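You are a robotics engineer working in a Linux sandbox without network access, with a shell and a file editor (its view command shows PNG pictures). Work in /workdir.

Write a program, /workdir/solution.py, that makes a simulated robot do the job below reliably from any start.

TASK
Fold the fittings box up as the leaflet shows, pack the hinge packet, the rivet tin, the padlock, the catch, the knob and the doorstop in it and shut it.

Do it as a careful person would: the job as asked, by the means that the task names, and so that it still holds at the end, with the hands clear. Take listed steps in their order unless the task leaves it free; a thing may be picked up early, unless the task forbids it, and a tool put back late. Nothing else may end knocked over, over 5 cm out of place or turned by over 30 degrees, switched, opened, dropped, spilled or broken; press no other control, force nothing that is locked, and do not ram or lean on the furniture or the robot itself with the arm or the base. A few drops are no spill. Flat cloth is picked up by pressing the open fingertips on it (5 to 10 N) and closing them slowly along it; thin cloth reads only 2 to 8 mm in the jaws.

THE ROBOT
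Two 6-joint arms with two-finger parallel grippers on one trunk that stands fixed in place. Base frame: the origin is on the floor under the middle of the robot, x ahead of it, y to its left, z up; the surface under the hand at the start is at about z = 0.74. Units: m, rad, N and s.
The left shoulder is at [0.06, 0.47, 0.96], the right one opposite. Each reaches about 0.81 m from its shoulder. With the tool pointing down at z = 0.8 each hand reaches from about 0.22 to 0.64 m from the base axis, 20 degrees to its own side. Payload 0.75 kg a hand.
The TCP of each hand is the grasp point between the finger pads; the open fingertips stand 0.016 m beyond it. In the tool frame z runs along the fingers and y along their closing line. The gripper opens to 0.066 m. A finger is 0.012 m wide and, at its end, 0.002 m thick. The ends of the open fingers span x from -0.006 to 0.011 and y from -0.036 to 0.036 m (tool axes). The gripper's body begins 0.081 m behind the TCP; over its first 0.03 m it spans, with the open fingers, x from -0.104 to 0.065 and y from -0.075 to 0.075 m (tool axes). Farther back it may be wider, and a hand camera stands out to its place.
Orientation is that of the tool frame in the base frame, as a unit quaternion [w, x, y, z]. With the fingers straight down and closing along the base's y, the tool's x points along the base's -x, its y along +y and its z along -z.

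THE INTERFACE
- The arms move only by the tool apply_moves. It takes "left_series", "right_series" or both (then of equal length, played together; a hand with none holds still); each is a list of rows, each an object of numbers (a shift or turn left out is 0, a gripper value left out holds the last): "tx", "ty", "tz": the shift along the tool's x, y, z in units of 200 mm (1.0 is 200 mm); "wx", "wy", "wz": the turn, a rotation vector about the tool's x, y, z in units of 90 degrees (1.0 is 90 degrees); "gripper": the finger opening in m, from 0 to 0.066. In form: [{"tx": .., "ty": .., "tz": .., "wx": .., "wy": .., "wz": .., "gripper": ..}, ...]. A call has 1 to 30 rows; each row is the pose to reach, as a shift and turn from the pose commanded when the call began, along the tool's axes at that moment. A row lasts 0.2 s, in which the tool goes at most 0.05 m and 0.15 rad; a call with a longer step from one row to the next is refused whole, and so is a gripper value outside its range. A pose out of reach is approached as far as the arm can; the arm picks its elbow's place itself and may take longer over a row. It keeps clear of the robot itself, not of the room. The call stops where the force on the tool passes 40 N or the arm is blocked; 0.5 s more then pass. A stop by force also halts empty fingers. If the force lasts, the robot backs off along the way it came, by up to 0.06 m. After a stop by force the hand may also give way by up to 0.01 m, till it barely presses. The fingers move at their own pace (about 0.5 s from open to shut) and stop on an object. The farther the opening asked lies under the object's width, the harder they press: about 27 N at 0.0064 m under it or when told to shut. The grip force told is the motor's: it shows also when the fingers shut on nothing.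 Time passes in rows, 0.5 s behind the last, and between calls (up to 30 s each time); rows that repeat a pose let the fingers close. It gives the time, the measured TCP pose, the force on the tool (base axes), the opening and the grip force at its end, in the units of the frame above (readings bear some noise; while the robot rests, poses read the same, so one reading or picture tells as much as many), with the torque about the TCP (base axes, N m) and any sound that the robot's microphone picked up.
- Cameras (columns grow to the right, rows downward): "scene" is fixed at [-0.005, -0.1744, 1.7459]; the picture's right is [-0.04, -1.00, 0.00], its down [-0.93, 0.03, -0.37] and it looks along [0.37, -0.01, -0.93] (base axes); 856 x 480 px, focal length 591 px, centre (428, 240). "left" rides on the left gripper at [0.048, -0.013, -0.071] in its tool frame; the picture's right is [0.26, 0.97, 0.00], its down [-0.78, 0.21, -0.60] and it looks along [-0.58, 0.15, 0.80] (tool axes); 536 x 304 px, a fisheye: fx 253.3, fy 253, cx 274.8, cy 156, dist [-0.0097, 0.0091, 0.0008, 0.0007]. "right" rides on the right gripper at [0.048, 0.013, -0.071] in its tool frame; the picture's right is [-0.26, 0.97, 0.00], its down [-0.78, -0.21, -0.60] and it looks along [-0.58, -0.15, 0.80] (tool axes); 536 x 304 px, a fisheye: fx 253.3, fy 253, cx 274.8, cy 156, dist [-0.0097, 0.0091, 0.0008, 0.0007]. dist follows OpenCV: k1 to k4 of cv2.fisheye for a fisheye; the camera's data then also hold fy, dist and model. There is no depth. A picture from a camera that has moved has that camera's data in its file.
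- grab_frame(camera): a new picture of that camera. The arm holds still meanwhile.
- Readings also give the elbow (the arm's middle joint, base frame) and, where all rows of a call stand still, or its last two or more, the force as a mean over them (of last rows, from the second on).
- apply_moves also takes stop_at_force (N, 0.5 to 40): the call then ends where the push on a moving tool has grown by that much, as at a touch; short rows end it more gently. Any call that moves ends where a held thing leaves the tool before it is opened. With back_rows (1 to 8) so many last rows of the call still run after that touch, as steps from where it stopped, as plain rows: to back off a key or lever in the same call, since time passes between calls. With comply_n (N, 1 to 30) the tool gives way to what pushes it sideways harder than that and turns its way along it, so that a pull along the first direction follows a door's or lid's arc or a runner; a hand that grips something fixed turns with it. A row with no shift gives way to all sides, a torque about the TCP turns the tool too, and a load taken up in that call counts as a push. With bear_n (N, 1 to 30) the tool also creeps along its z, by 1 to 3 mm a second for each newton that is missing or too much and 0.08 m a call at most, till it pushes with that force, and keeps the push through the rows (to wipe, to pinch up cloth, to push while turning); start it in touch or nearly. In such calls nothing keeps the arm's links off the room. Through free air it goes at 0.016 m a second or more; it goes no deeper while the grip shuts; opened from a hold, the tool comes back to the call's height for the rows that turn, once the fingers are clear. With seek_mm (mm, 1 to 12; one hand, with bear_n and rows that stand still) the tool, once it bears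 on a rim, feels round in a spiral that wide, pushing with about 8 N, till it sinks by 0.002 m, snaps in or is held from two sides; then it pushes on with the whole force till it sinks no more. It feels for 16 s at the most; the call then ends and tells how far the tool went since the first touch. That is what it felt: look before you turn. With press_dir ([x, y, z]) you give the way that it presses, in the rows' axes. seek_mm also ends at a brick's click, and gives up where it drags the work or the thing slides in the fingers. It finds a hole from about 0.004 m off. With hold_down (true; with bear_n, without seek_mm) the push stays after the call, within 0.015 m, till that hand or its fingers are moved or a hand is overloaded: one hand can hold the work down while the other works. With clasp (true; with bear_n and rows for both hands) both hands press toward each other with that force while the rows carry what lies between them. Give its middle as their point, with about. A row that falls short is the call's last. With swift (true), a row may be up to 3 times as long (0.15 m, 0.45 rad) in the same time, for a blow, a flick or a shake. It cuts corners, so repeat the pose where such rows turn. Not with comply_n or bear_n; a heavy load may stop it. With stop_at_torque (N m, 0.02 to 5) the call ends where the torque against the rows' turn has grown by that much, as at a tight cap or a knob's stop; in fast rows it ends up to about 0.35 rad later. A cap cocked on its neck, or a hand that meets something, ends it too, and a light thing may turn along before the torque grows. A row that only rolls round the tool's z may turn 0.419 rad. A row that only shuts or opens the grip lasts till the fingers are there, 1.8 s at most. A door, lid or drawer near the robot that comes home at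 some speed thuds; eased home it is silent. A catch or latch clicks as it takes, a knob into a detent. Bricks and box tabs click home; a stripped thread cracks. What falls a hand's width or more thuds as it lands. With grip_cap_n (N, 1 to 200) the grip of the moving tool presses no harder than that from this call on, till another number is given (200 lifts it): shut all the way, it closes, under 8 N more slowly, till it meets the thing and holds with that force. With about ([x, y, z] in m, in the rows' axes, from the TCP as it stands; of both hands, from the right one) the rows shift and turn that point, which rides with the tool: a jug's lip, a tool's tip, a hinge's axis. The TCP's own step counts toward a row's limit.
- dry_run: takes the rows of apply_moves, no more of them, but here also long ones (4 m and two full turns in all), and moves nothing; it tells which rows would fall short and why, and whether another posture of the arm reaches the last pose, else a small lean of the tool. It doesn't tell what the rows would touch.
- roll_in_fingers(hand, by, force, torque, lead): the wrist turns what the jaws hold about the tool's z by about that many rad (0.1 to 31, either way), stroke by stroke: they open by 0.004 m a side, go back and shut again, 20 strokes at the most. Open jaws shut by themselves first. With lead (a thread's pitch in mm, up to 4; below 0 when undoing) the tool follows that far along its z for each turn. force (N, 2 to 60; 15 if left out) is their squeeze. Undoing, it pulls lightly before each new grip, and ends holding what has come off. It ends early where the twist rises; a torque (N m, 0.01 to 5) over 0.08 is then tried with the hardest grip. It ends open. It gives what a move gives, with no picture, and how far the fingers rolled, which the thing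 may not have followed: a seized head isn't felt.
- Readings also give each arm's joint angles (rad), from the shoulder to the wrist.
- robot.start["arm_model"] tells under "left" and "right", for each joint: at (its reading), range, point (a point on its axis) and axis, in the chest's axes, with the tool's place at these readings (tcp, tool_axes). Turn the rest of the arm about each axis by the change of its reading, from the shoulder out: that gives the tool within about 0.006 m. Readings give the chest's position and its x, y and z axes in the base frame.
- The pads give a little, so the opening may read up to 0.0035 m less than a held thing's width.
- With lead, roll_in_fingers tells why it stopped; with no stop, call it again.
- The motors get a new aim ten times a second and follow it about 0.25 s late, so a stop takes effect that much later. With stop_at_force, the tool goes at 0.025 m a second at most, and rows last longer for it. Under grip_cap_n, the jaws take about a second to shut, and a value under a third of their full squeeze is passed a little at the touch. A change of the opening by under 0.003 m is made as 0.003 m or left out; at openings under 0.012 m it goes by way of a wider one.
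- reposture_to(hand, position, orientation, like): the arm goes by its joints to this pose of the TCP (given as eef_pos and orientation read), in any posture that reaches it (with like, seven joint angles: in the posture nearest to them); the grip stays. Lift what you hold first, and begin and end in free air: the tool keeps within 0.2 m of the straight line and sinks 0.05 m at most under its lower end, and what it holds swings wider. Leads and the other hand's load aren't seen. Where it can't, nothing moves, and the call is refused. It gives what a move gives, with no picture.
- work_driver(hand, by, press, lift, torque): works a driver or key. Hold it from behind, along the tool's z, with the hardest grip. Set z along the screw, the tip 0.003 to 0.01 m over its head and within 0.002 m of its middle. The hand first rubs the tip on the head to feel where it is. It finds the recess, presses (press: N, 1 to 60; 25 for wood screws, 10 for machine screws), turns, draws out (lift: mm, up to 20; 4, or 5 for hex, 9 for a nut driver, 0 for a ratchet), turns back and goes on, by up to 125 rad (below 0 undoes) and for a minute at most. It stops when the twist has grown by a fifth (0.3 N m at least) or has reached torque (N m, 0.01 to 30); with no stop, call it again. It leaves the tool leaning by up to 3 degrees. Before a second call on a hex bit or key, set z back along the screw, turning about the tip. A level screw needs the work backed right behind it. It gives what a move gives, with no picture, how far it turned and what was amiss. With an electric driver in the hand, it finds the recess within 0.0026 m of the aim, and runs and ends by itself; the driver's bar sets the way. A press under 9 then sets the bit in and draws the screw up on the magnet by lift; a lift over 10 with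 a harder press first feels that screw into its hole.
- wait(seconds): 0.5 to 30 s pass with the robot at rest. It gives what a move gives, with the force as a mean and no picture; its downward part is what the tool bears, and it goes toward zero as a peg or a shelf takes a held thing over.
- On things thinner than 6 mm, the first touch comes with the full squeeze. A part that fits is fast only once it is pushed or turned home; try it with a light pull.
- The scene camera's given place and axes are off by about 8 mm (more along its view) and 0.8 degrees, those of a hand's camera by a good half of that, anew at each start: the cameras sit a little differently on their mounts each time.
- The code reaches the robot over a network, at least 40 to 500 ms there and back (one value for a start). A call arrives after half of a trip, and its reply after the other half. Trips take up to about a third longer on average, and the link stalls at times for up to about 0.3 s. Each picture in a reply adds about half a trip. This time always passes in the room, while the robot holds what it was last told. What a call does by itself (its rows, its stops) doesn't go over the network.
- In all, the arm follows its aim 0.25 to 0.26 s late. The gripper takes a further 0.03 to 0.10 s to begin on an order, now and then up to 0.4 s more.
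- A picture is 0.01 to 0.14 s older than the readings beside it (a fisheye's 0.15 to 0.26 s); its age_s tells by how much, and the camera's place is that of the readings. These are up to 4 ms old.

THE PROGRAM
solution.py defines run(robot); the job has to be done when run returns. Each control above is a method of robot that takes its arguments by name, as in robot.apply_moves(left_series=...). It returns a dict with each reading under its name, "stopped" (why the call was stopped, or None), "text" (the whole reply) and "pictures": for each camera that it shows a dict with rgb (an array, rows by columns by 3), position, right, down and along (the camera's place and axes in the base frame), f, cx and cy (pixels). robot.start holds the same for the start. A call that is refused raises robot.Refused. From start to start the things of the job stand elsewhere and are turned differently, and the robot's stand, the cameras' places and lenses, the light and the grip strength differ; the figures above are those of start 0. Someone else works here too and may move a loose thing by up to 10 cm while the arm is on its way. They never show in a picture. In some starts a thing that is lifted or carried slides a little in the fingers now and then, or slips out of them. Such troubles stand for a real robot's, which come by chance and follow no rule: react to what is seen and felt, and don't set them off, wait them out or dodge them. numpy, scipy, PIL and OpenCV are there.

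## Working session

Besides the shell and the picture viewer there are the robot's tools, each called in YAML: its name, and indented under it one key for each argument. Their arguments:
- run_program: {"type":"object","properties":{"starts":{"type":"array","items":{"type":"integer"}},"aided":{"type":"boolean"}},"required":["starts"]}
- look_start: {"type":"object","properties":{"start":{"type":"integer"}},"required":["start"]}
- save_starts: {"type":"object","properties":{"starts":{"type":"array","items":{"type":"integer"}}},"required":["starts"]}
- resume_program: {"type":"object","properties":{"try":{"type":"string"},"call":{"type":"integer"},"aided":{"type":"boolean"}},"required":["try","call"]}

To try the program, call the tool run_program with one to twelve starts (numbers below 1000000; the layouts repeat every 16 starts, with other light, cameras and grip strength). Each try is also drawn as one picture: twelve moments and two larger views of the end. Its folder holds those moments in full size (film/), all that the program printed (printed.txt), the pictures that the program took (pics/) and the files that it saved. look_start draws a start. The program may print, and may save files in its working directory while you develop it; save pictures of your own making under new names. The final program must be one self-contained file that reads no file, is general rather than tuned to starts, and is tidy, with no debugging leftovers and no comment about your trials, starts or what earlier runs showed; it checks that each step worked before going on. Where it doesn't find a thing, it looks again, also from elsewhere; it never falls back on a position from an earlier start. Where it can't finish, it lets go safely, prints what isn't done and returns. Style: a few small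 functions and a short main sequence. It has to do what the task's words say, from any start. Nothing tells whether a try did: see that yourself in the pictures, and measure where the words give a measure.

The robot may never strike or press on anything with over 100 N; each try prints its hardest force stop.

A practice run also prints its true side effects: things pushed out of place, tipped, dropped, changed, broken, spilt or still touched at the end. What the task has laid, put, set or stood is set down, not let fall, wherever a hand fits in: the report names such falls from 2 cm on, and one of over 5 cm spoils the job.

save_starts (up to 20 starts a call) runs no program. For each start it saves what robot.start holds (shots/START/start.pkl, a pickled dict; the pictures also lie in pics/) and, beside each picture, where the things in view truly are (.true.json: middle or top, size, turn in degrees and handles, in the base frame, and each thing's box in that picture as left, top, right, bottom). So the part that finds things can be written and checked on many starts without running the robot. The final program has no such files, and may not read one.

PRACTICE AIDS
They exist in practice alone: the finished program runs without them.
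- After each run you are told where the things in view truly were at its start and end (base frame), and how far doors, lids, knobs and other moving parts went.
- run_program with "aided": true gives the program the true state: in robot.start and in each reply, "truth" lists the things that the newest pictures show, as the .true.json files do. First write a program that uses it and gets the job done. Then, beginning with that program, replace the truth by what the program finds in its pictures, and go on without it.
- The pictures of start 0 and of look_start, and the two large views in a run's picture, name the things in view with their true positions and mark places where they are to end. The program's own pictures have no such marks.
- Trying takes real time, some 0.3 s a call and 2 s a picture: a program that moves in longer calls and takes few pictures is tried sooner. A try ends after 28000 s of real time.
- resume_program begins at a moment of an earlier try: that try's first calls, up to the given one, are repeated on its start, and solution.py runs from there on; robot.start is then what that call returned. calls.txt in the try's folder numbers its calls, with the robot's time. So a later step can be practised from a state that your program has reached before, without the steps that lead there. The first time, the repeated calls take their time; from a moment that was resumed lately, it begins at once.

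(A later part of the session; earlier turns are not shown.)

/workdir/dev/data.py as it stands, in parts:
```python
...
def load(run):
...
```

```bash
cd /workdir; cat dev/job.py
```

```text
from ctl import *
from vis import *
Z=A(0,0,1); OPEN=0.066
OTHER={'left':'right','right':'left'}
def see(b,*cams):
    for c in cams: b.pic(c)
    t=b.truth['fittings box']; c=np.array(t['centre']); c[2]=0.74; b.frame=c,Rz(t['yaw']-180)
    b.ang={n:b.truth[k]['now'] for n,k in TRUE.items() if k in b.truth}
def st(b,tag,*names):
    t=b.truth['fittings box']; c,B=b.frame
    print(f"{tag!s:9s} t{b.last['time_s']:.0f} box {t['centre'][0]*1000:.0f},{t['centre'][1]*1000:.0f},{t['centre'][2]*1000-741:.0f},{t['yaw']:.0f}/{t['tilt']}",' '.join(f"{n}={b.truth[TRUE[n]]['now']:.0f}" for n in names if TRUE[n] in b.truth),
          *[f"{h[0]}{np.round(1000*B.T@(a.tip-c)).astype(int)} e{np.round(1000*B.T@(a.tip-a.aim[0])).astype(int)} F{np.round(B.T@a.F).astype(int)}" for h,a in b.arm.items()])
def G(b,p,R,w=OPEN,side=0,F=(0,0,0)):
    """goal in the box frame (mm)"""
    B=b.frame[1]; R=B@R
    return (b.P(*p)-R@A(-0.0045*np.clip(R[2,0]*8,-1,1),side*w/2,0),R,w,B@np.array(F,float))
def raised(g,z): return (g[0]+Z*z,g[1],g[2])
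def rise(b,*hands,z=0.84):
    b.move({h:[(A(*b.arm[h].aim[0][:2],max(z,b.arm[h].aim[0][2])),b.arm[h].aim[1])] for h in hands})
def above(a,g,z):
    while z>g[0][2]:
        p=A(*g[0][:2],z)
        if a.kin.ik(p-g[1]@TIP,g[1])[1]<1e-4: return p
        z-=0.01
    return g[0]
def over(b,z=0.84,**goals):
    for h,g in goals.items():
        a=b.arm[h]; o=balls(b.arm[OTHER[h]],b.arm[OTHER[h]].q); end=(above(a,g,z),g[1],g[2]); start=(above(a,a.aim,z),a.aim[1]); best=[]
        for out in(0,0.05,0.1,0.15,0.2):
            d=A(0,out*(1 if h=='left' else -1),0); way=[start]+([(start[0]+d,start[1]),(end[0]+d,end[1])] if out else [])+[end]
            Q=[a.kin.ik(w[0]-w[1]@TIP,w[1])[0] for w in way]
            c=min(gap(balls(a,p+(q-p)*t),o) for p,q in zip(Q,Q[1:]) for t in np.linspace(0,1,9))
            best.append((min(c,0.02)-out/100,way))
        way=max(best,key=lambda t:t[0])[1]; a.bias=np.zeros(6)
        if a.aim[0][2]<z-0.005: b.move({h:way[:1]})
        for w in way[1:]: b.movej({h:w})
def park(b,*hands): over(b,**{h:PARK[h]+(OPEN,) for h in hands})
def hold(b,h,p,R,N=17,w=OPEN,z=3,fv=0):
    g=G(b,(*p,z),R,w); over(b,**{h:g}); b.move({h:[raised(g,0.006)]}); b.settle([h],tol=0.003,n=2)
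    g=G(b,(*p,z),R,w,F=(0,fv,-N)); b.move({h:[g[:3],g]},step=0.003); return g
def drag(b,h,p,R,x,y,yaw=180,N=10,g=None):
    g=g or hold(b,h,p,R,N); see(b,h); a=b.arm[h]; c,B=b.frame; T=Rz(yaw-180)@B.T; tip=A(x,y,0.74)+T@(a.tip-c); tip[2]=a.aim[0][2]; R=T@a.R; d=tip-a.tip
    f=0.37*(N+4)*d/np.linalg.norm(d); b.frame=A(x,y,0.74),Rz(yaw-180)
    b.move({h:[(a.aim[0],a.aim[1],g[2],g[3]+f),(tip,R,g[2],g[3]+f)]},step=0.012,turn=0.05)
    for i in range(3):
        e=(tip-a.tip)*A(1,1,0)
        if np.linalg.norm(e)<0.003: break
        b.move({h:[(a.aim[0]+e,R,g[2],g[3]+f)]})
    st(b,'dragged'); b.move({h:[(tip,R,g[2],g[3]),(tip,R),(tip+Z*0.02,R)]})
def spring(L,th,r): return 1.08*L*np.radians(max(min(th,21),0.45*th))/r
def ramp(x,a,b): return float(np.clip((x-a)/(b-a),0,1))
class Hinge:
    def __init__(s,name,p,e,r,L,az,lean=30):
        s.name=name; s.p=A(*p,1.5); s.e=A(*e,0); s.r=r; s.L=L; s.R0=tool(az,lean); s.side=np.sign(s.R0[:,1]@s.e)
    def R(s,phi): return rv(np.cross(Z,s.e)*np.radians(phi))@s.R0
    def axes(s,th):
        c,n=np.cos(np.radians(th)),np.sin(np.radians(th)); return s.e*c+Z*n,Z*c-s.e*n
    def at(s,b,th,dr=0,f=0,t=0,d=0,n=1.5):
        phi=7+18*ramp(th,50,100); rad,nor=s.axes(th); p=s.p+rad*(s.r+dr)-nor*n-d*s.axes(max(th,94-phi))[0]; p[2]=max(p[2],0)
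        return G(b,p,s.R(phi),OPEN-0.036*ramp(th,95,135),s.side,nor*t-rad*f)
def pry(b,H,h,g,f=10,top=40):
    o=OTHER[h]; B=b.frame[1]
    def counter(f): return g[:3]+(g[3]+B@H.e*0.5*f,)
    th=b.ang[H.name]; a=H.at(b,0,dr=5); over(b,**{h:a}); b.move({h:[raised(a,0.003)]}); b.settle([h]); see(b,h)
    b.move({h:[H.at(b,0,dr=4,t=-3,n=3)]},step=0.002)
    b.move({h:[H.at(b,0,f=f,t=-2)],o:[counter(f)]},step=0.002); st(b,'in',H.name)
    T=(top/2,top); b.move({h:[H.at(b,th,f=f,t=spring(H.L,th,H.r)+f/5,n=1) for th in T],o:[counter(f*np.cos(np.radians(th))) for th in T]},step=0.03,hold=5); st(b,'pried',H.name)
    b.move({h:[H.at(b,top),H.at(b,top,dr=15)],o:[g]}); see(b,h); st(b,'set',H.name)
def bend(b,H,h,end,dwell=6,d=14,show=()):
    th=b.ang[H.name]; b.move({h:[H.at(b,max(th,30),dr=15),H.at(b,th,dr=6,d=d)]},step=0.015); b.settle([h],tol=0.002)
    T=np.linspace(th,end,int((end-th)/10)+2)
    b.move({h:[H.at(b,t,f=150/H.r*ramp(t,80,40),t=spring(H.L,t,H.r-d),d=d) for t in T]},step=0.015); st(b,'bent',H.name,*show); b.settle([h],tol=0.002); b.wait(dwell); st(b,'bent',H.name,*show)
    b.arm[h].bias=np.zeros(6); b.move({h:[H.at(b,t,d=d) for t in np.linspace(end,0.6*end-15,8)]}); rise(b,h,z=0.79+H.r/1000); see(b,h); st(b,'rest',H.name,*show)
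def crease(b,H,h,g,end,f=10,**kw):
    for i in range(4):
        if b.ang[H.name]<9: pry(b,H,h,g,f)
    bend(b,H,h,end,**kw)
def roll_over(b):
    H=Hinge('front',(0,74.1),(0,1),105.9,195,0,10); names=('front','top','inner','near_fear','far_fear')
    def at(f,rho,r=38,shut=False,back=0):
        top=min(rho,90); p,n=on(b,'inner',0,131.9+r,-1.5-back,front=f,top=top,inner=rho-top); phi=20*ramp(rho,160,110); p[2]=max(p[2],20)
        w=(77+33/np.tan(np.radians(f))-p[1])/np.cos(np.radians(phi))/1000 if shut else OPEN
        return G(b,p,H.R(phi),min(w,OPEN),-H.side,n*2)
    f,rho=b.ang['front'],b.ang['top']+b.ang['inner']
    g=at(f,rho,40,back=20); b.movej({'left':raised(g,0.05)}); b.move({'left':[g]})
    b.move({'left':[at(f+(70-f)*t,rho+(85-rho)*t,40) for t in np.linspace(0,1,5)]},step=0.015); st(b,85,*names)
    b.move({'left':[at(72,100),at(75,112)]},step=0.01); st(b,112,*names)
    b.move({'left':[at(75,112,shut=True),at(82,112,shut=True),at(90,112,shut=True)]},step=0.005); st(b,112,*names)
    b.move({'left':[at(90,t,shut=True) for t in(120,135,150)]},step=0.01); b.pic('right'); st(b,150,*names)
    b.move({'left':[G(b,(0,76,10),H.R(0),0.034,H.side)]},step=0.005); st(b,'low',*names)
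    b.move({'left':[G(b,(0,76,10),H.R(0),w,H.side) for w in(0.030,0.026,0.022,0.018,0.014,0.010)]+[G(b,(0,71,10),H.R(0),0)]},hold=5); st(b,'shut',*names); print(b.L.width)
    b.move({'left':[G(b,(0,71,10),H.R(0),0.016)]},hold=2); b.move({'left':[G(b,(0,71,26),H.R(0),0.016)]},step=0.006)
    b.move({'left':[G(b,(0,71,26),H.R(0),0)]},hold=5); st(b,'shut',*names); print(b.L.width)
    b.move({'left':[G(b,(0,71,26),H.R(0),0)]},hold=3,grip_cap_n=8)
    b.move({'left':[G(b,(0,71,16),H.R(0),0,F=(0,0,-8))]},hold=2,step=0.002); st(b,'slid',*names)
    b.move({'left':[G(b,(0,71,16),H.R(0),0)]},hold=4,grip_cap_n=200); st(b,'held',*names)
def carry(b,x,y,yaw=180):
    a=b.L; c,B=b.frame; T=Rz(yaw-180)@B.T; tip=A(x,y,0.74)+T@(a.aim[0]-c); R=T@a.aim[1]
    b.move({'left':[(a.aim[0]+Z*0.004,a.aim[1]),(tip+Z*0.004,R)]},step=0.012,turn=0.05); b.settle(['left']); b.move({'left':[(tip,R)]}); see(b,'left'); st(b,'carried',*ROLL[:3])
def let_go(b,h):
    b.move({h:[b.arm[h].aim+(0.03,)]},hold=2); rise(b,h)
def on(b,panel,u,v,z,**ang):
    R,t=frames({**b.ang,**ang}); k=NAMES.index(panel); return R[k]@A(u,v,z)+t[k]*1000+Z*1.5,R[k][:,2]
def ear_goal(b,name,e,w=0.012,f=0,up=0,gap=1.5):
    su=1 if name.startswith('far') else -1; sv=1 if 'fear' in name else -1; k=NAMES.index(name)
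    p,n=on(b,name,su*(96.4+22+up),sv*(70.7+49),-gap,**{name:e}); E=frames({**b.ang,name:e})[0][k]
    z=-su*E[:,0]
    if su>0: out=A(0.7,-0.7*sv,0); z=z+0.22*(out@E[:,1])*E[:,1]+0.18*max(out@n,0)*n; z/=np.linalg.norm(z)
    x=sv*E[:,1]; x=x-z*(x@z); x/=np.linalg.norm(x)
    return b.P(*(p+n*w*500)),b.frame[1]@np.c_[x,np.cross(z,x),z],w,b.frame[1]@n*f
def ear(b,name,h,end=138):
    at=lambda *a,**k:ear_goal(b,name,*a,**k)
    e=b.ang[name]; over(b,**{h:at(e,0.03,up=60,gap=15)}); b.move({h:[at(e,0.03,up=40,gap=15)]}); b.settle([h],tol=0.002); see(b,h)
    b.move({h:[at(e,0.03,gap=15),at(e,0.012,gap=5)]})
    b.move({h:[at(t,f=spring(60,t,48)) for t in np.linspace(e,end,19)]},step=0.015,turn=0.14)
    b.settle([h],tol=0.002); b.wait(6); st(b,'ear',name,name.split('_')[0])
    b.move({h:[at(t) for t in np.linspace(end,0.6*end,6)]+[at(0.6*end,0.024,gap=12)]},turn=0.14); rise(b,h); see(b,h); st(b,'rest',name,name.split('_')[0])
SIDES=[Hinge('far',(96.4,15),(1,0),51.4,141,-90,30),Hinge('near',(-96.4,15),(-1,0),51.4,141,-90,12)]
WINGS=[Hinge('far_wing',(92.3,-205),(1,0),43.2,126,90,30),Hinge('near_wing',(-92.3,-205),(-1,0),43.2,126,90,12)]
FRONT=Hinge('front',(0,74.1),(0,1),105.9,195,0,8)
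FLAP=Hinge('flap',(0,-263.3),(0,-1),42.8,175,0,8)
BACK=Hinge('back',(0,-74.1),(0,-1),190.7,193,0,8)
HR=tool(90,45); HL=tool(-90,45)
ROLL=('front','top','inner','near','far','near_fear','far_fear')
def prefold(b,low=20,tilt=-35):
    H=Hinge('front',(0,74.1),(0,1),105.9,195,0,10)
    def at(f,phi,w,r=48,n=2):
        p,_=on(b,'front',0,74.1+r,n,front=f); return G(b,p,H.R(phi),w,-H.side)
    f=b.ang['front']
    b.movej({'left':at(f,90-f,0.03,r=125,n=15)}); b.move({'left':[at(f,90-f,0.03,n=15),at(f,90-f,0.008,n=4)]}); st(b,'caged',*ROLL)
    for t in((0.2,0.4),(0.6,0.8),(0.9,1)):
        b.move({'left':[at(f+(low-f)*x,90-f+(tilt-90+f)*x,0.008) for x in t]}); b.pic('right'); st(b,'turn',*ROLL)
    b.settle(['left'],tol=0.002); b.wait(6); st(b,'dwell',*ROLL); b.arm['left'].bias=np.zeros(6)
    b.move({'left':[at(30,-10,0.008),at(40,0,0.008),at(40,0,0.03,n=10)]}); rise(b,'left',z=0.86); see(b,'left','right'); st(b,'rest',*ROLL)

LID=('back','lid','flap','near_wing','far_wing','near_bear','far_bear','near','far')
def lid_goal(b,back,lid=0,s=118,off=0,f=0,lean=45):
    R=tool(90,lean); c,n=on(b,'lid',0,-264.8,-1.5,back=back,lid=lid); p,_=on(b,'lid',0,-125-s,-1.5-off,back=back,lid=lid)
    if back<45: p=c+R[:,2]*(140-s)+R[:,0]*(5+off); p[2]=max(p[2],8); return b.P(*p),b.frame[1]@R,0.04,b.frame[1]@n*f
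    x=R[:,0]*np.clip((R[:,0]@n)*8,-1,1)*4.5
    return b.P(*(p-x)),b.frame[1]@R,0.04,b.frame[1]@n*f
def raise_lid(b,end=92):
    th=b.ang['back']+0.73*b.ang['lid']; g=lid_goal(b,th,s=160); over(b,right=g); b.move({'right':[g]}); b.settle(['right'],tol=0.002); see(b,'right')
    b.move({'right':[lid_goal(b,th)]},step=0.008); st(b,'under',*LID)
    for T in(np.linspace(th,40,4),(50,60,70),(80,end)):
        b.move({'right':[lid_goal(b,t,f=0.7) for t in T]},step=0.02); b.pic('left'); st(b,T[-1],*LID)
def lift_lid(b,top=55):
    H=Hinge('flap',(0,-263.3),(0,-1),42.8,175,0,8)
    def at(back,lid,flap,w,r=22):
        p,_=on(b,'flap',0,-263.3-r,0,back=back,lid=lid,flap=flap); return G(b,p,H.R(90-back-lid-flap),w)
    fl=b.ang['flap']; over(b,right=at(0,0,fl,0.035,60)); b.move({'right':[at(0,0,fl,0.035,55)]}); b.settle(['right'],tol=0.002); see(b,'right')
    b.move({'right':[at(0,0,fl,0.035)]}); b.move({'right':[at(0,0,fl,0)]},hold=3); st(b,'pinched',*LID[:3]); print(b.R.width)
    b.move({'right':[at(top*t,12*min(1,3*t),fl+(50-fl)*t,0) for t in np.linspace(0,1,7)]},step=0.02); st(b,'lifted',*LID[:3]); b.wait(4)
    b.move({'right':[at(25,5,60,0)]}); b.move({'right':[at(25,5,60,0.035)]},hold=2); b.move({'right':[at(25,5,60,0.035,70)]}); see(b,'right'); st(b,'rest',*LID)
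SPOTS={'hinge packet':(-52,-22),'knob':(-52,39),'padlock':(-2,-30),'doorstop':(-2,30),'rivet tin':(50,-35),'catch':(50,22)}
def reach(h,tip,R):
    k=Kin(h); q,e=k.ik(tip-R@TIP,R); w=np.linalg.norm(tip-R@TIP-R[:,2]*HAND-k.S)
    return min((0.604-w)*1000-10,(1.221-q[1]-0.05)*300,(q[4]-0.25)*300,(3.05-abs(q[5])-0.1)*300,(2.9-abs(q[3]))*300)
def pack(b,name):
    h='left' if b.truth[name]['centre'][1]>0 else 'right'; a=b.arm[h]; sg=1 if h=='left' else -1
    for i in range(3):
        t=b.truth[name]; c=np.array(t['centre']); c[2]=0.74; W=t['size'][1]; opts=[]
        azs=[t['yaw']+k*180 for k in(-1,0,1)] if t['size'][0]>W+0.003 else range(-120,121,15)
        for az in azs:
            for lean in(0,5,10,15,20,25,30,35,40):
                R=tool(az,lean); T=b.frame[1]@Rz(-90*sg-az); tip=c+Z*0.006-R[:,0]*0.0045+R[:,2]*A(1,1,0)*0.006; goal=b.P(*SPOTS[name],3)+T@(tip-c)
                m=min(reach(h,tip,R),reach(h,tip+Z*0.06,R),reach(h,goal,T@R),reach(h,goal+Z*0.1,T@R))
                opts.append((min(m,15)-lean*0.2-abs(az)*0.01,az,lean,tip,R,goal,T@R))
        m,az,lean,tip,R,goal,Rg=max(opts,key=lambda o:o[0]); w=min(OPEN,W+0.024); print(name,np.round(c,3),t['yaw'],t['size'],'az',az,'lean',lean,round(m))
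        if i==0: over(b,z=0.96 if h=='right' else 0.84,**{h:(tip+Z*0.04,R,w)})
        b.move({h:[(tip+Z*0.035,R,w)]}); b.settle([h],tol=0.002); b.pic(h)
        if np.linalg.norm((np.array(b.truth[name]['centre'])-c)[:2])<0.002: break
    b.move({h:[(tip,R,w)]}); b.move({h:[(tip,R,0)]},hold=4); print(name,'width',a.width,np.round(1000*(a.tip-tip)))
    b.move({h:[(tip+Z*0.05,R,0)]},carry=True); b.pic(h); R=Rg
    over(b,z=0.96 if h=='right' else 0.84,**{h:(goal,R,0)}); b.move({h:[(goal+Z*0.04,R,0)]}); b.settle([h],tol=0.002); b.pic(h)
    b.move({h:[(goal+Z*0.008,R,0),(goal-Z*0.001,R,0)]},step=0.008); b.move({h:[(goal-Z*0.001,R,a.width+0.009)]},hold=3); rise(b,h); see(b,h)
    t=b.truth[name]; print(name,np.round(1000*b.frame[1].T@(np.array(t['centre'])-b.frame[0])),t['yaw'],t['tilt']); st(b,'packed',*LID[:3])
def flap_goal(b,lid,flap,r=33,off=0,f=0):
    R=tool(-90,45); p,n=on(b,'flap',0,-263.3-r,-1.5-off,back=90,lid=lid,flap=flap); x=R[:,0]*np.clip((R[:,0]@n)*8,-1,1)*4.5
    return b.P(*(p-x)),b.frame[1]@R,0.04,b.frame[1]@n*f
def shut(b):
    g=hold(b,'left',(0,69),HL,w=0.04,z=55,fv=-3); see(b,'left')
    th=b.ang['back']+0.73*b.ang['lid']; a=lid_goal(b,th,s=160); over(b,z=0.96,right=a); b.move({'right':[a]}); b.settle(['right'],tol=0.002); see(b,'right')
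    b.move({'right':[lid_goal(b,th)]},step=0.008); b.move({'right':[lid_goal(b,t,f=0.7) for t in(40,50,60,70,80,90)]},step=0.02); b.pic('left'); st(b,90,*LID)
    for T in((10,20,30),(40,),(50,)):
        b.move({'right':[lid_goal(b,90,t,f=1.5) for t in T]},step=0.015); b.pic('left'); st(b,T[-1],*LID)
    return g
def tuck(b,g):
    b.move({'left':[g[:3],G(b,(0,130,90),HL,0.04),G(b,(0,120,125),HL,0.04)]}); b.move({'right':[lid_goal(b,90,62,f=1.5)]},step=0.015); b.settle(['right'],tol=0.002); see(b,'left'); st(b,62,*LID)
    fl=b.ang['flap']; b.move({'left':[flap_goal(b,62,fl,off=12)]}); b.settle(['left'],tol=0.002); see(b,'left'); st(b,'at',*LID[:3])
    for T in((fl,fl+10,fl+20),(max(fl+20,95),),(105,115)):
        b.move({'left':[flap_goal(b,62,t,f=3) for t in T]},step=0.008); b.pic('left'); st(b,T[-1],*LID[:3])
    b.move({'left':[flap_goal(b,71,109,f=3)],'right':[lid_goal(b,90,71,f=2)]},step=0.006); b.pic('left'); st(b,71,*LID[:3])
    b.move({'right':[lid_goal(b,90,78,f=3)]},step=0.006); b.pic('left'); st(b,78,*LID[:3])
    b.move({'left':[G(b,(0,110,80),HL,0.04)]},step=0.01); b.pic('left'); st(b,'left',*LID[:3])
    b.move({'right':[lid_goal(b,90,90,f=4),lid_goal(b,90,90,f=12)]},step=0.006); b.pic('left'); st(b,'home',*LID); b.wait(6)
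    b.move({'right':[lid_goal(b,90,90,off=40)]},step=0.01); b.pic('left'); st(b,'free',*LID); b.wait(10); b.pic('left'); st(b,'free',*LID)
def flat(b,H,h,end=172,dwell=1,d=14,N=6):
    th=b.ang[H.name]; b.move({h:[H.at(b,max(th,30),dr=15),H.at(b,th,dr=6,d=d)]},step=0.015); b.settle([h],tol=0.002)
    T=np.linspace(th,end,int((end-th)/10)+2)
    b.move({h:[H.at(b,t,f=150/H.r*ramp(t,80,40),t=spring(H.L,t,H.r-d)*(1-0.4*ramp(t,90,150))+N*ramp(t,150,172),d=d) for t in T]},step=0.015); st(b,'bent',H.name)
    if dwell: b.wait(dwell); st(b,'bent',H.name)
    b.arm[h].bias=np.zeros(6); b.move({h:[H.at(b,t,d=d) for t in np.linspace(end,0.6*end-15,8)]}); rise(b,h,z=0.79+H.r/1000); see(b,h); st(b,'rest',H.name)
def tuck(b,g):
    b.move({'left':[g[:3],G(b,(0,125,100),HL,0.04),G(b,(0,115,125),HL,0.04)]}); b.settle(['right'],tol=0.002); see(b,'left'); st(b,62,*LID)
    fl=b.ang['flap']; lid=b.ang['lid']; b.move({'left':[flap_goal(b,lid,fl,off=12)]}); b.settle(['left'],tol=0.002); see(b,'left'); st(b,'at',*LID[:3])
    for T in((fl,fl+10,fl+20),(90,),(100,110)):
        b.move({'left':[flap_goal(b,lid,t,f=3) for t in T]},step=0.008); b.pic('left'); st(b,T[-1],*LID[:3])
    b.move({'left':[flap_goal(b,71,106,f=3)],'right':[lid_goal(b,90,72,f=2)]},step=0.006); b.pic('left'); st(b,71,*LID[:3])
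    b.move({'right':[lid_goal(b,90,77,f=3)]},step=0.006); b.pic('left'); st(b,78,*LID[:3])
    b.move({'left':[G(b,(0,110,80),HL,0.04)]},step=0.01); b.pic('left'); st(b,'left',*LID[:3])
    b.move({'right':[lid_goal(b,90,90,f=4),lid_goal(b,90,90,f=12)]},step=0.006); b.pic('left'); st(b,'home',*LID); b.wait(6)
    b.move({'right':[lid_goal(b,90,90,off=60)]},step=0.01); b.pic('left'); st(b,'free',*LID); b.wait(10); b.pic('left'); st(b,'free',*LID)
def tuck(b,g):
    b.move({'left':[g[:3],G(b,(0,125,100),HL,0.04),G(b,(0,115,135),HL,0.04)]}); b.settle(['right'],tol=0.002); see(b,'left'); st(b,62,*LID)
    fl=b.ang['flap']; lid=b.ang['lid']; r=27; b.move({'left':[flap_goal(b,lid,fl,r,off=12)]}); b.settle(['left'],tol=0.002); see(b,'left'); st(b,'at',*LID[:3])
    b.move({'left':[flap_goal(b,lid+2,fl+3,r,f=1)]},step=0.005)
    b.move({'right':[lid_goal(b,90,lid,off=15),G(b,(0,-100,70),HR),G(b,(0,-95,39),HR)]}); see(b,'right','left'); st(b,'away',*LID[:3])
    b.move({'right':[G(b,(0,-75.6-6.4,39),HR,F=(0,2,0))]},step=0.005); b.settle(['right'],tol=0.002); see(b,'right','left'); st(b,'stop',*LID[:3])
    for T in((fl+10,fl+20),(90,),(100,107)):
        b.move({'left':[flap_goal(b,64,t,r,f=2+5*ramp(t,60,100)) for t in T],'right':[G(b,(0,-75.6-6.4,39),HR,F=(0,2+4*ramp(t,60,100),0)) for t in T]},step=0.008); b.pic('left'); st(b,T[-1],*LID[:3])
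    b.move({'left':[flap_goal(b,70,107,r,f=7),flap_goal(b,76,104,r,f=7)]},step=0.006); b.pic('left'); st(b,76,*LID[:3])
    b.move({'left':[G(b,(0,75,62),HL,0.04),G(b,(0,130,100),HL,0.04)],'right':[G(b,(0,-75.6-6.4,39),HR)]},step=0.01); b.wait(2); b.pic('left'); st(b,'left',*LID[:3])
    b.move({'left':[G(b,(0,90,120),HL,0.04),G(b,(0,45,100),HL,0.04)]}); b.move({'left':[G(b,(0,52,54),HL,0.04,F=(0,0,-4)),G(b,(0,52,54),HL,0.04,F=(0,0,-12))]},step=0.008); b.pic('left'); st(b,'home',*LID); b.wait(6)
    b.move({'left':[G(b,(0,52,60),HL,0.04),G(b,(0,130,120),HL,0.04)],'right':[G(b,(0,-130,60),HR)]},step=0.01); b.pic('left'); st(b,'free',*LID); b.wait(10); b.pic('left'); b.pic('right'); st(b,'free',*LID)
def flap_goal(b,lid,flap,r=26,off=0,f=0,down=0,w=0.031):
    p,n=on(b,'flap',0,-263.3-r,-1.5-off,back=90,lid=lid,flap=flap)
    return G(b,p,FRONT.R(45),w,FRONT.side,n*f-Z*down)
def tuck(b,g):
    b.move({'left':[g[:3],G(b,(0,125,100),HL,0.04)]}); b.settle(['right'],tol=0.002); see(b,'left'); st(b,62,*LID)
    fl=b.ang['flap']; lid=b.ang['lid']; b.movej({'left':flap_goal(b,lid,fl,r=60,off=30)}); b.move({'left':[flap_goal(b,lid,fl,off=12)]}); b.settle(['left'],tol=0.002); see(b,'left'); st(b,'at',*LID[:3])
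    b.move({'left':[flap_goal(b,lid+2,fl+3,f=1)]},step=0.005)
    b.move({'right':[lid_goal(b,90,lid,off=15),G(b,(0,-100,70),HR),G(b,(0,-95,39),HR)]}); see(b,'right','left'); st(b,'away',*LID[:3])
    b.move({'right':[G(b,(0,-75.6-6.4,39),HR,F=(0,2,0))]},step=0.005); b.settle(['right'],tol=0.002); see(b,'right','left'); st(b,'stop',*LID[:3])
    for T in((fl+10,fl+20),(90,),(100,118)):
        b.move({'left':[flap_goal(b,64,t,f=1+3*ramp(t,60,100)) for t in T]},step=0.008); b.pic('left'); st(b,T[-1],*LID[:3])
    for l,t in((70,118),(78,116)):
        b.move({'left':[flap_goal(b,l,t,f=4,down=1.5)]},step=0.006); b.pic('left'); st(b,l,*LID[:3])
    b.move({'left':[G(b,(0,75,60),FRONT.R(45),0.031,FRONT.side)]},step=0.005); b.pic('left'); st(b,'out',*LID[:3])
    b.move({'left':[G(b,(0,120,110),FRONT.R(45),0.031)],'right':[G(b,(0,-75.6-6.4,39),HR)]},step=0.01); b.wait(2); b.pic('left'); st(b,'left',*LID[:3])
    R=FRONT.R(20); b.move({'left':[G(b,(0,45,110),R,0)]}); b.move({'left':[G(b,(0,52,54),R,0,F=(0,0,-4)),G(b,(0,52,54),R,0,F=(0,0,-12))]},step=0.008); b.pic('left'); st(b,'home',*LID); b.wait(6)
    b.move({'left':[G(b,(0,52,90),R,0),G(b,(0,130,120),R,0.04)],'right':[G(b,(0,-130,60),HR)]},step=0.01); b.pic('left'); st(b,'free',*LID); b.wait(10); b.pic('left'); b.pic('right'); st(b,'free',*LID)
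```

```bash
cd /workdir; cat dev/an10.py; cat dev/an10b.py; cat dev/an10c.py; cat dev/p.sh; cat dev/mos.py; cat dev/tops.py; ls runs; python3 dev/data.py
```

```text
import sys,glob,pickle; sys.path.insert(0,'/workdir/dev')
from vis import *
out={}
for run in('010_start3','010_start12','010_start25'):
    am,log=pickle.load(open(f'/workdir/runs/{run}/log.pkl','rb'))
    fs=[f for f in sorted(glob.glob(f'/workdir/runs/{run}/pics/*.png')) if '/000_' not in f]
    L=[l for l in log if l['tag']=='pic']; assert len(L)==len(fs)
    rec=[]
    for l,f in zip(L,fs):
        h=l['cam']
        if h=='scene': continue
        cam=Cam(loadpic(f)); dark_mask(cam)
        b=l['truth']['fittings box']; c=np.array(b['centre']); c[2]=0.7415; B=Rz(b['yaw']-180)
        R,p,a,info=fit_cam(cam,B.T@cam.R,B.T@(cam.pos-c),{})
        g=info['good']; rms=np.sqrt(np.mean(info['res'][g]**2))
        e=B@p+c-cam.pos; w=logR(B@R@cam.R.T)
        d=l[h]; Rc=d['R'].T@cam.R; pc=d['R'].T@(cam.pos-d['p'])
        rec.append(dict(h=h,f=f,R=B@R,p=B@p+c,Rb=R,pb=p,box=(c,b['yaw']),d=d,Rc=Rc,pc=pc,rms=rms,good=g.mean(),sd=info['sd'],touch=l.get('touch',0)))
        print(run,f[-13:-4],np.round(c[:2]*1000),b['yaw'],'n',len(g),'good %.2f rms %.2f'%(g.mean(),rms),'e',np.round(e*1000,1),'w',np.round(np.degrees(w),2),'sd',np.round(info['sd'][:3]*1000,1))
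    out[run]=rec
pickle.dump(out,open('/workdir/tmp/an10.pkl','wb'))
import sys,glob,pickle; sys.path.insert(0,'/workdir/dev')
from vis import *
from scipy.optimize import least_squares
D=pickle.load(open('/workdir/tmp/an10.pkl','rb'))
def grav(k,q):
    p,R,Jm,P=k.fk(q,True)
    ax=Jm[3:].T; masses=[(0.8,(P[0]+P[2])/2,2),(0.7,(P[2]+P[3])/2,4),(0.9,P[3]+R[:,2]*0.09-R[:,0]*0.01,6)]
    tau=np.zeros(6)
    for m,c,n in masses:
        for j in range(n): tau[j]+=ax[j]@np.cross(c-P[j],A(0,0,-9.81*m))
    return tau
for mode in('off','off+flex','off+flex+lash','off+flex+gain'):
  print(mode)
  for run,rec in D.items():
    for h in('left','right'):
        S=[r for r in rec if r['h']==h and r['good']>0.7 and r['rms']<0.6 and not r['touch']]
        k=Kin(h); G=[grav(k,r['d']['q']) for r in S]; q0=np.mean([r['d']['q'] for r in S],0)
        sig=np.r_[[0.05]*6,[0.004]*3,[0.008]*3,0.0004,0.0004,0.005,np.array([1e-9,0.005,0.005,0.02,0.02,1e-9])*(1 if 'flex' in mode else 1e-6),[0.005 if 'lash' in mode else 1e-9]*6,[0.03 if 'gain' in mode else 1e-9]*6]
        def res(y,raw=False):
            x=y*sig; o=[]
            for r,g in zip(S,G):
                d=r['d']; p0,R0=k.fk(d['q']); p,R=k.fk(d['q']+x[:6]+x[15:21]*g+x[21:27]*d['dir']+x[27:33]*(d['q']-q0))
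                p=p+d['p']-p0; R=R@R0.T@d['R']
                pc=p+R@(r['pc']+x[6:9]); Rc=R@rv(x[9:12])@r['Rc']
                c,yaw=r['box']; B=Rz(yaw-180+np.degrees(x[14])); c=c+A(x[12],x[13],0)
                Rm=B@r['Rb']; pm=B@r['pb']+c
                # compare at a point 0.15 ahead of the camera
                a=A(0,0,0.15)
                o.append(np.r_[(pc+Rc@a-pm-Rm@a)/0.0006,logR(Rc@Rm.T)/0.003])
            return np.array(o) if raw else np.r_[np.ravel(o),y]
        s=least_squares(res,np.zeros(len(sig))); x=s.x*sig; o=res(s.x,True)
        print(run[4:],h,len(S),'rms mm',np.round(o[:,:3].std(0)*0.6,1),'deg',np.round(np.degrees(o[:,3:].std(0)*0.003),2),'off',np.round(np.degrees(x[:6]),1),'cam',np.round(x[6:9]*1000,1),np.round(np.degrees(x[9:12]),1),'flex',np.round(x[16:20]*1000,1) if 'flex' in mode else '',np.round(x[21:27]*1000,1) if 'lash' in mode else '',np.round(x[27:33]*100,1) if 'gain' in mode else '')
import sys,glob,pickle; sys.path.insert(0,'/workdir/dev')
from vis import *
from scipy.optimize import least_squares
D=pickle.load(open('/workdir/tmp/an10.pkl','rb')); CAL={}
tiles=[]
for run,rec in D.items():
    am,log=pickle.load(open(f'/workdir/runs/{run}/log.pkl','rb'))
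    for h in('left','right'):
        S=[r for r in rec if r['h']==h and r['good']>0.7 and r['rms']<0.6 and not r['touch']]
        k=Kin(h)
        sig=np.r_[[0.05]*6,[0.006]*3,[0.008]*3,0.0003,0.0003,0.005]
        def res(y,raw=False):
            x=y*sig; o=[]
            for r in S:
                d=r['d']; p0,R0=k.fk(d['q']); p,R=k.fk(d['q']+x[:6])
                p=p+d['p']-p0; R=R@R0.T@d['R']
                pc=p+R@(r['pc']+x[6:9]); Rc=R@rv(x[9:12])@r['Rc']
                c,yaw=r['box']; B=Rz(yaw-180+np.degrees(x[14])); c=c+A(x[12],x[13],0)
                Rm=B@r['Rb']; pm=B@r['pb']+c
                a=A(0,0,0.15)
                o.append(np.r_[(pc+Rc@a-pm-Rm@a)/0.0006,logR(Rc@Rm.T)/0.003])
            return np.array(o) if raw else np.r_[np.ravel(o),y]
        s=least_squares(res,np.zeros(len(sig))); x=s.x*sig
        pc=S[0]['pc']+x[6:9]; Rc=rv(x[9:12])@S[0]['Rc']
        CAL[int(run[9:]),h]=dict(off=x[:6],pc=pc,Rc=Rc)
        print(run,h,'pc',np.round(S[0]['pc']*1000,1),np.round(pc*1000,1))
        for l in log:
            if l.get('touch') and l['cam']==h:
                p,R=k.fk(l[h]['q']+x[:6]); cs=np.array([[a,b,0.016] for a in(-.006,.006) for b in(-.002,.002)])
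                print('   touch z',np.round((cs@R.T+p)[:,2]*1000-743,1),'F',l[h]['F'],'Rz',np.round(R[2],2))
        for j in(0,3):
            r=[r for r in rec if r['h']==h][j]; cam=Cam(loadpic(r['f'])); w=max(r['d']['w'],0)/2
            K=8; uv=cam.px((A(0,w,0.016)-pc)@Rc); x0,y0=(uv-25).astype(int)
            im=cv2.resize(cam.rgb[y0:y0+50,x0:x0+50,::-1],None,fx=K//2*1.3,fy=K//2*1.3,interpolation=cv2.INTER_CUBIC); im=(255*(im/255.)**0.6).astype(np.uint8)
            for a in(-.006,0,.006):
                for b in(w,w+0.002):
                    u=(cam.px((A(a,b,0.016)-pc)@Rc)-[x0,y0]+0.5)*5.2; cv2.circle(im,tuple(u.astype(int).tolist()),2,(0,255,0),-1)
            tiles.append(im)
pickle.dump(CAL,open('/workdir/dev/cal.pkl','wb'))
cv2.imwrite('tmp/a.png',np.vstack([np.hstack(tiles[i:i+4]) for i in(0,4,8)]))
#!/bin/bash
# p.sh RUN [from] : compact print of a run
cat /workdir/runs/$1*/printed.txt | sed 's/  */ /g; s/\[ /[/g' | tail -n +${2:-1} | head -n ${3:-200}
import sys,glob,cv2,numpy as np,json
# usage: mos.py run [pattern] [cols] [scale]  -> tmp/a.png ; scene pictures are cropped round the box
run=glob.glob(f'/workdir/runs/{sys.argv[1]}*')[0]
sel=sys.argv[2] if len(sys.argv)>2 else 'all'
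cols=int(sys.argv[3]) if len(sys.argv)>3 else 3
sc=float(sys.argv[4]) if len(sys.argv)>4 else 1
fs=[f for f in sorted(glob.glob(run+'/pics/*.png')) if '/000_' not in f]
if sel in('left','right','scene'): fs=[f for f in fs if sel in f]
elif sel!='all': fs=eval('fs['+sel+']') if ':' in sel else [fs[int(i)] for i in sel.split(',')]
out=[]
for f in fs:
    im=cv2.imread(f); c=json.load(open(f[:-3]+'json'))
    if 'scene' in f:
        P=np.array([0.43,-0.03,0.78])-c['position']; w=P@c['along']
        x,y=c['cx']+c['f']*(P@c['right'])/w,c['cy']+c['f']*(P@c['down'])/w
        k=536/(0.62*c['f']/w); a=np.degrees(np.arctan2(-c['down'][1],-c['right'][1]))
        M=cv2.getRotationMatrix2D((x,y),a,k); M[:,2]+=(268-x,152-y)
        im=cv2.warpAffine(im,M,(536,304),flags=cv2.INTER_CUBIC)
    else: im=cv2.rotate(im,cv2.ROTATE_180)
    im=cv2.resize(im,None,fx=sc,fy=sc,interpolation=cv2.INTER_CUBIC)
    im=(255*(im/255.)**0.8).astype(np.uint8)
    cv2.putText(im,f.split('/')[-1][:-4],(5,18),0,0.6,(0,255,255),2); out.append(im)
while len(out)%cols: out.append(out[0]*0)
cv2.imwrite('/workdir/tmp/a.png',np.vstack([np.hstack(out[i:i+cols]) for i in range(0,len(out),cols)]))
import sys,glob,pickle; sys.path.insert(0,'/workdir/dev')
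from vis import *
T=[]
for n in range(16):
    f=f'/workdir/shots/{n}/pics/000_scene.png'; cam=Cam(loadpic(f)); tr=json.load(open(f[:-3]+'true.json'))
    tr=tr if isinstance(tr,list) else tr['things']
    b=[t for t in tr if t['name']=='fittings box'][0]; c=np.array(b['centre']); c[2]=0.7415; B=Rz(b['yaw']-180)
    dark_mask(cam); R,p,a,info=fit_cam(cam,B.T@cam.R,B.T@(cam.pos-c),{},scales=(10,6,4,2.5,1.5,1),prior=(0.008,0.014)); R=B@R; p=B@p+c
    k=0.0025; y,x=np.meshgrid(np.arange(0.55,-0.58,-k),np.arange(0.76,0.12,-k)); X=np.stack([x,y,x*0+0.74],-1)
    im=cam.sample(cam.rgb,cam.px((X-p)@R),cv2.INTER_CUBIC)[...,::-1]; im=(255*(im/255.)**0.75).astype(np.uint8).copy()
    px=lambda x,y:(int((0.55-y)/k),int((0.76-x)/k))
    for g in np.arange(0.2,0.75,0.1): cv2.line(im,px(g,0.55),px(g,0.52),(0,255,255)); cv2.line(im,px(g,0.01),px(g,-0.01),(0,255,255))
    for t in tr:
        if t['name'] in('hinge packet','rivet tin','padlock','catch','knob','doorstop'): cv2.circle(im,px(*t['centre'][:2]),10,(255,0,255))
    cv2.putText(im,str(n),(3,18),0,0.7,(0,255,255),2); T.append(im)
cv2.imwrite('/workdir/tmp/a.png',np.vstack([np.hstack(T[i:i+4]) for i in range(0,16,4)]))
002_start15
003_start15
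004_start15
005_start5
006_start5
007_start5
008_start5
009_start3
010_start12
010_start25
010_start3
011_start3
012_start3
013_start3
014_start3
015_start3
016_start3
017_start3
018_start3
019_start3
020_start3
021_start3
022_start3
023_start3
024_start3
025_start3
026_start3
027_start3
028_start3
029_start3
030_start3
031_start3
032_start3
033_start3
034_start3
035_start3
036_start3
037_start3
038_start3
039_start3
040_start3
041_start3
042_start3
043_start3
044_start3
045_start3
046_start3
047_start3
048_start3
049_start3
050_start3
051_start3
052_start3
053_start3
054_start3
055_start3
056_start3
057_start3
058_start3
020 3 near=25
021 2 near=17
022 1 near=17
023 3 near=72
024 1 near=145 near_fear=-21 near_bear=-21
025 0 
026 14 far=78 near=79
027 7 far=78 near=102 near_fear=9
028 3 far=78 near=79
029 6 far=40
032 3 front=103 top=52 inner=13 far=71 near=71 far_fear=143 near_fear=143 near_bear=-6
033 4 far=82 near=69 near_fear=90 near_bear=-6
034 14 front=100 top=50 inner=14 far=76 near=75 far_fear=130 near_fear=131 near_bear=-6
035 12 front=49 top=55 inner=35 far=76 near=75 far_fear=80 near_fear=81 near_bear=-6
037 0 
038 3 front=90 top=70 inner=108 far=88 near=75 far_fear=90 near_fear=90 near_bear=-6
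039 0 
040 3 front=51 top=56 inner=48 far=82 near=75 far_fear=81 near_fear=89 near_bear=-6
041 3 front=90 top=70 inner=108 far=88 near=75 far_fear=90 near_fear=90 near_bear=-6
042 4 front=90 top=70 inner=108 far=88 near=88 far_fear=90 near_fear=90 near_bear=-6
043 2 front=90 top=80 inner=99 far=89 near=75 far_fear=90 near_fear=90 near_bear=-6
044 19 front=90 top=83 inner=96 flap=14 far=89 near=89 far_fear=90 near_fear=90 near_bear=-6 far_wing=84 near_wing=82
045 23 front=90 top=84 inner=96 flap=21 far=89 near=89 far_fear=90 near_fear=90 far_bear=85 near_bear=84 far_wing=84 near_wing=82
046 9 front=89 top=86 inner=93 back=39 flap=60 far=89 near=89 far_fear=90 near_fear=91 far_bear=85 near_bear=85 far_wing=84 near_wing=82
049 25 front=89 top=86 inner=93 back=37 flap=60 far=89 near=89 far_fear=90 near_fear=90 far_bear=85 near_bear=85 far_wing=84 near_wing=82
050 6 front=91 top=86 inner=93 back=38 lid=41 flap=60 far=89 near=89 far_fear=90 near_fear=90 far_bear=85 near_bear=85 far_wing=84 near_wing=81
051 15 front=90 top=83 inner=96 flap=23 far=89 near=89 far_fear=90 near_fear=90 near_bear=-6 far_wing=90 near_wing=101
052 2 front=90 top=83 inner=96 flap=101 far=89 near=89 far_fear=90 near_fear=90 near_bear=-6 far_wing=90 near_wing=101
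053 25 front=90 top=83 inner=96 back=84 lid=65 flap=-9 far=90 near=90 far_fear=90 near_fear=90 far_bear=84 near_bear=84 far_wing=89 near_wing=100
054 16 front=90 top=83 inner=96 back=85 lid=71 flap=98 far=89 near=90 far_fear=90 near_fear=90 far_bear=84 near_bear=84 far_wing=90 near_wing=101
055 26 front=90 top=85 inner=94 back=90 lid=69 flap=-10 far=90 near=90 far_fear=90 near_fear=90 far_bear=88 near_bear=84 far_wing=89 near_wing=100
056 15 front=90 top=83 inner=96 back=49 lid=34 flap=67 far=89 near=89 far_fear=90 near_fear=90 far_bear=88 near_bear=86 far_wing=90 near_wing=101
057 18 front=89 top=86 inner=93 back=50 lid=40 flap=62 far=89 near=89 far_fear=90 near_fear=90 far_bear=88 near_bear=86 far_wing=90 near_wing=101
058 17 front=90 top=83 inner=96 back=88 lid=95 flap=85 far=90 near=90 far_fear=90 near_fear=90 far_bear=88 near_bear=84 far_wing=90 near_wing=101
```

View /workdir/start0/pics/000_scene.png

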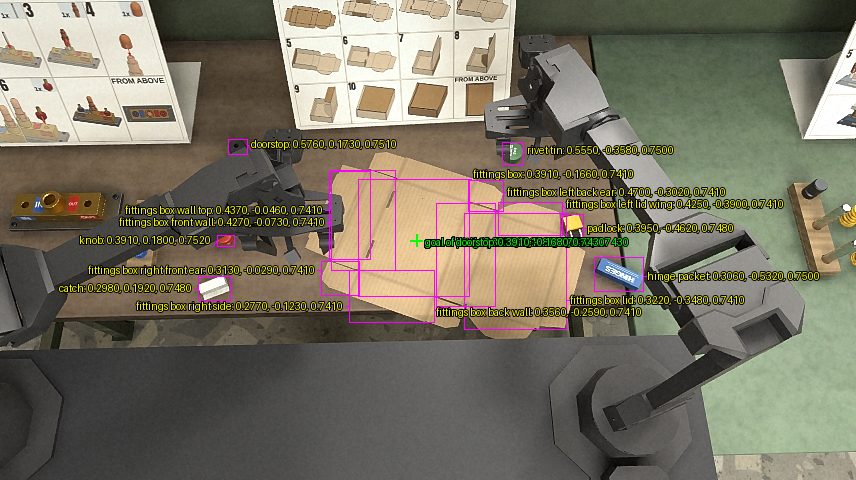

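```bash
cd /workdir; python3 dev/tops.py; python3 - <<'E'
import json
for n in range(16):
    tr=json.load(open(f'/workdir/shots/{n}/pics/000_scene.true.json')); tr=tr if isinstance(tr,list) else tr['things']
    d={t['name']:t for t in tr}
    print(n,' '.join(f"{k[:5]}({d[k]['centre'][0]*1000:.0f},{d[k]['centre'][1]*1000:.0f},{d[k]['yaw']:.0f})" if k in d else k[:5]+'-' for k in ('fittings box','hinge packet','rivet tin','padlock','catch','knob','doorstop')))
print([t['name'] for t in tr])
E
```

```text
0 fitti(391,-166,159) hinge(306,-532,62) rivet(555,-358,-12) padlo(395,-462,-167) catch(298,192,112) knob(391,180,-83) doors(576,173,49)
1 fitti(390,49,178) hinge(348,-340,-32) rivet(555,-208,45) padlo(691,-293,-155) catch(415,367,116) knob(294,367,133) doors(579,170,-27)
2 fitti(434,-6,171) hinge(415,-480,177) rivet(328,-354,100) padlo(519,-403,176) catch(536,209,-7) knob(323,276,88) doors(472,254,-100)
3 fitti(431,46,175) hinge(342,-304,-164) rivet(450,-361,37) padlo(686,-288,63) catch(304,286,-53) knob(542,375,35) doors(468,294,-63)
4 fitti(459,-5,-172) hinge(383,-355,-170) rivet(288,-333,8) padlo(543,-380,105) catch(533,265,125) knob(652,172,58) doors(304,200,117)
5 fitti(464,-2,-176) hinge(381,-353,-104) rivet(305,-367,-108) padlo(607,-329,4) catch(686,251,113) knob(532,274,-39) doors(324,209,148)
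6 fitti(421,-152,150) hinge(376,-529,-164) rivet(270,-492,-15) padlo(498,-443,114) catch(552,46,-85) knob(461,134,-98) doors(619,208,-13)
7 fitti(444,-30,-170) hinge(317,-533,30) rivet(405,-420,115) padlo(559,-480,150) catch(297,136,71) knob(309,202,157) doors(381,213,-133)
8 fitti(349,-24,153) hinge(308,-380,151) rivet(501,-356,149) padlo(422,-358,8) catch(250,198,0) knob(633,281,-103) doors(295,284,34)
9 fitti(443,-47,-176) hinge(328,-502,-64) rivet(313,-386,135) padlo(491,-450,-85) catch(425,192,7) knob(314,234,-50) doors(648,127,109)
10 fitti(480,35,170) hinge(412,-391,131) rivet(414,-305,167) padlo(507,-371,-151) catch(482,292,-152) knob(271,13,76) doors(276,212,116)
11 fitti(389,-11,161) hinge(503,-385,-13) rivet(529,-194,-176) padlo(600,-273,173) catch(410,324,-66) knob(413,231,-27) doors(582,169,58)
12 fitti(399,6,169) hinge(448,-398,-76) rivet(715,-375,-101) padlo(585,-269,14) catch(366,314,40) knob(444,296,-21) doors(301,262,74)
13 fitti(465,47,154) hinge(313,-274,65) rivet(401,-310,-42) padlo(566,-293,99) catch(581,265,164) knob(407,276,-38) doors(377,337,-168)
14 fitti(395,195,176) hinge(345,-236,68) rivet(484,-200,120) padlo(596,-213,25) catch(484,433,68) knob(593,377,85) doors(396,446,-69)
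15 fitti(391,16,178) hinge(687,-311,-86) rivet(525,-289,-31) padlo(457,-334,78) catch(437,267,96) knob(385,297,-76) doors(666,284,-121)
['fittings box', 'hinge packet', 'fittings box inside', 'rivet tin', 'padlock', 'catch', 'knob', 'doorstop', 'fittings box front wall', 'fittings box wall top', 'fittings box right front ear', 'fittings box inner wall', 'die spring', 'fittings box right side', 'die spring', 'fittings box left front ear']
```

View /workdir/tmp/a.png

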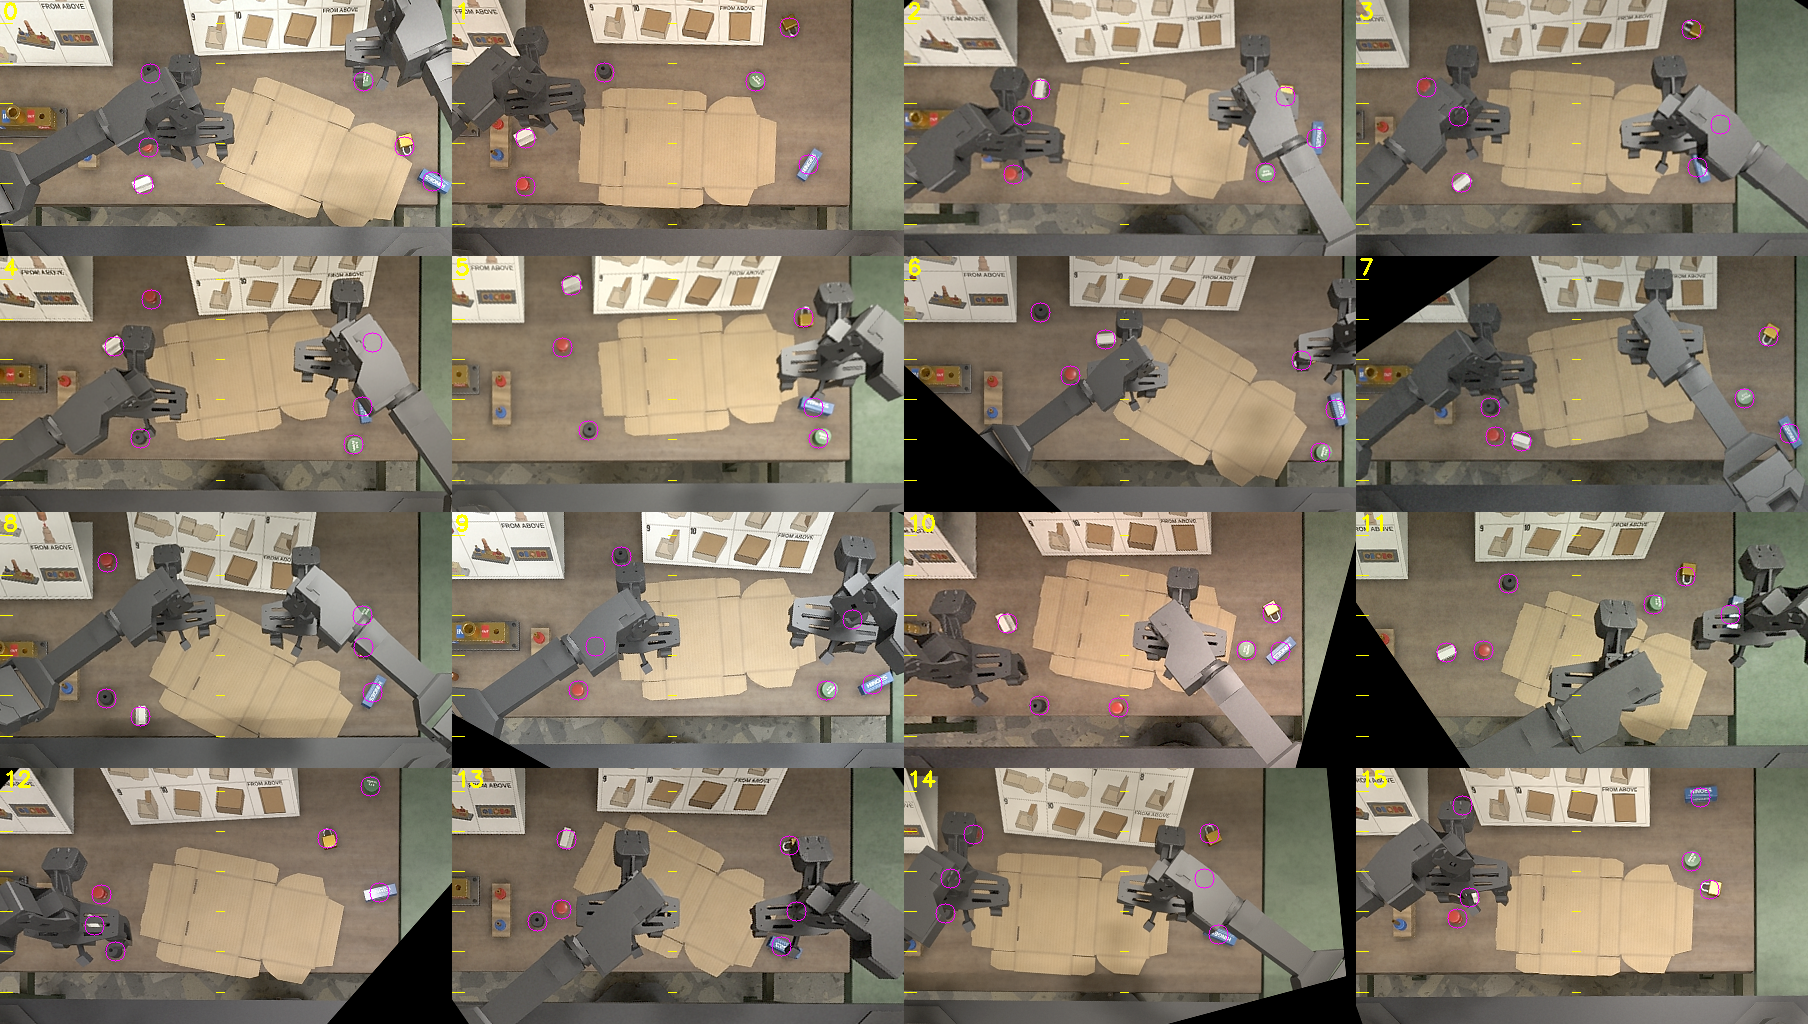

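```bash
cd /workdir; cat > dev/ov.py <<'E'
import sys; sys.path.insert(0,'/workdir/dev')
from data import *
sel=[('026',1),('026',5),('034',3),('034',9),('035',4),('044',3),('044',12),('045',14),('046',2),('049',3),('058',1),('058',14)]
T=[]
for r,i in sel:
    d=load(r)[i]; im=cv2.imread(d['f']); im=cv2.rotate(im,cv2.ROTATE_180); cv2.putText(im,f"{r} {i} {d['h']}",(5,18),0,0.6,(0,255,255),2); T.append(im)
cv2.imwrite('tmp/a.png',np.vstack([np.hstack(T[i:i+3]) for i in range(0,12,3)]))
E
python3 dev/ov.py
```

```text
(no output)
```

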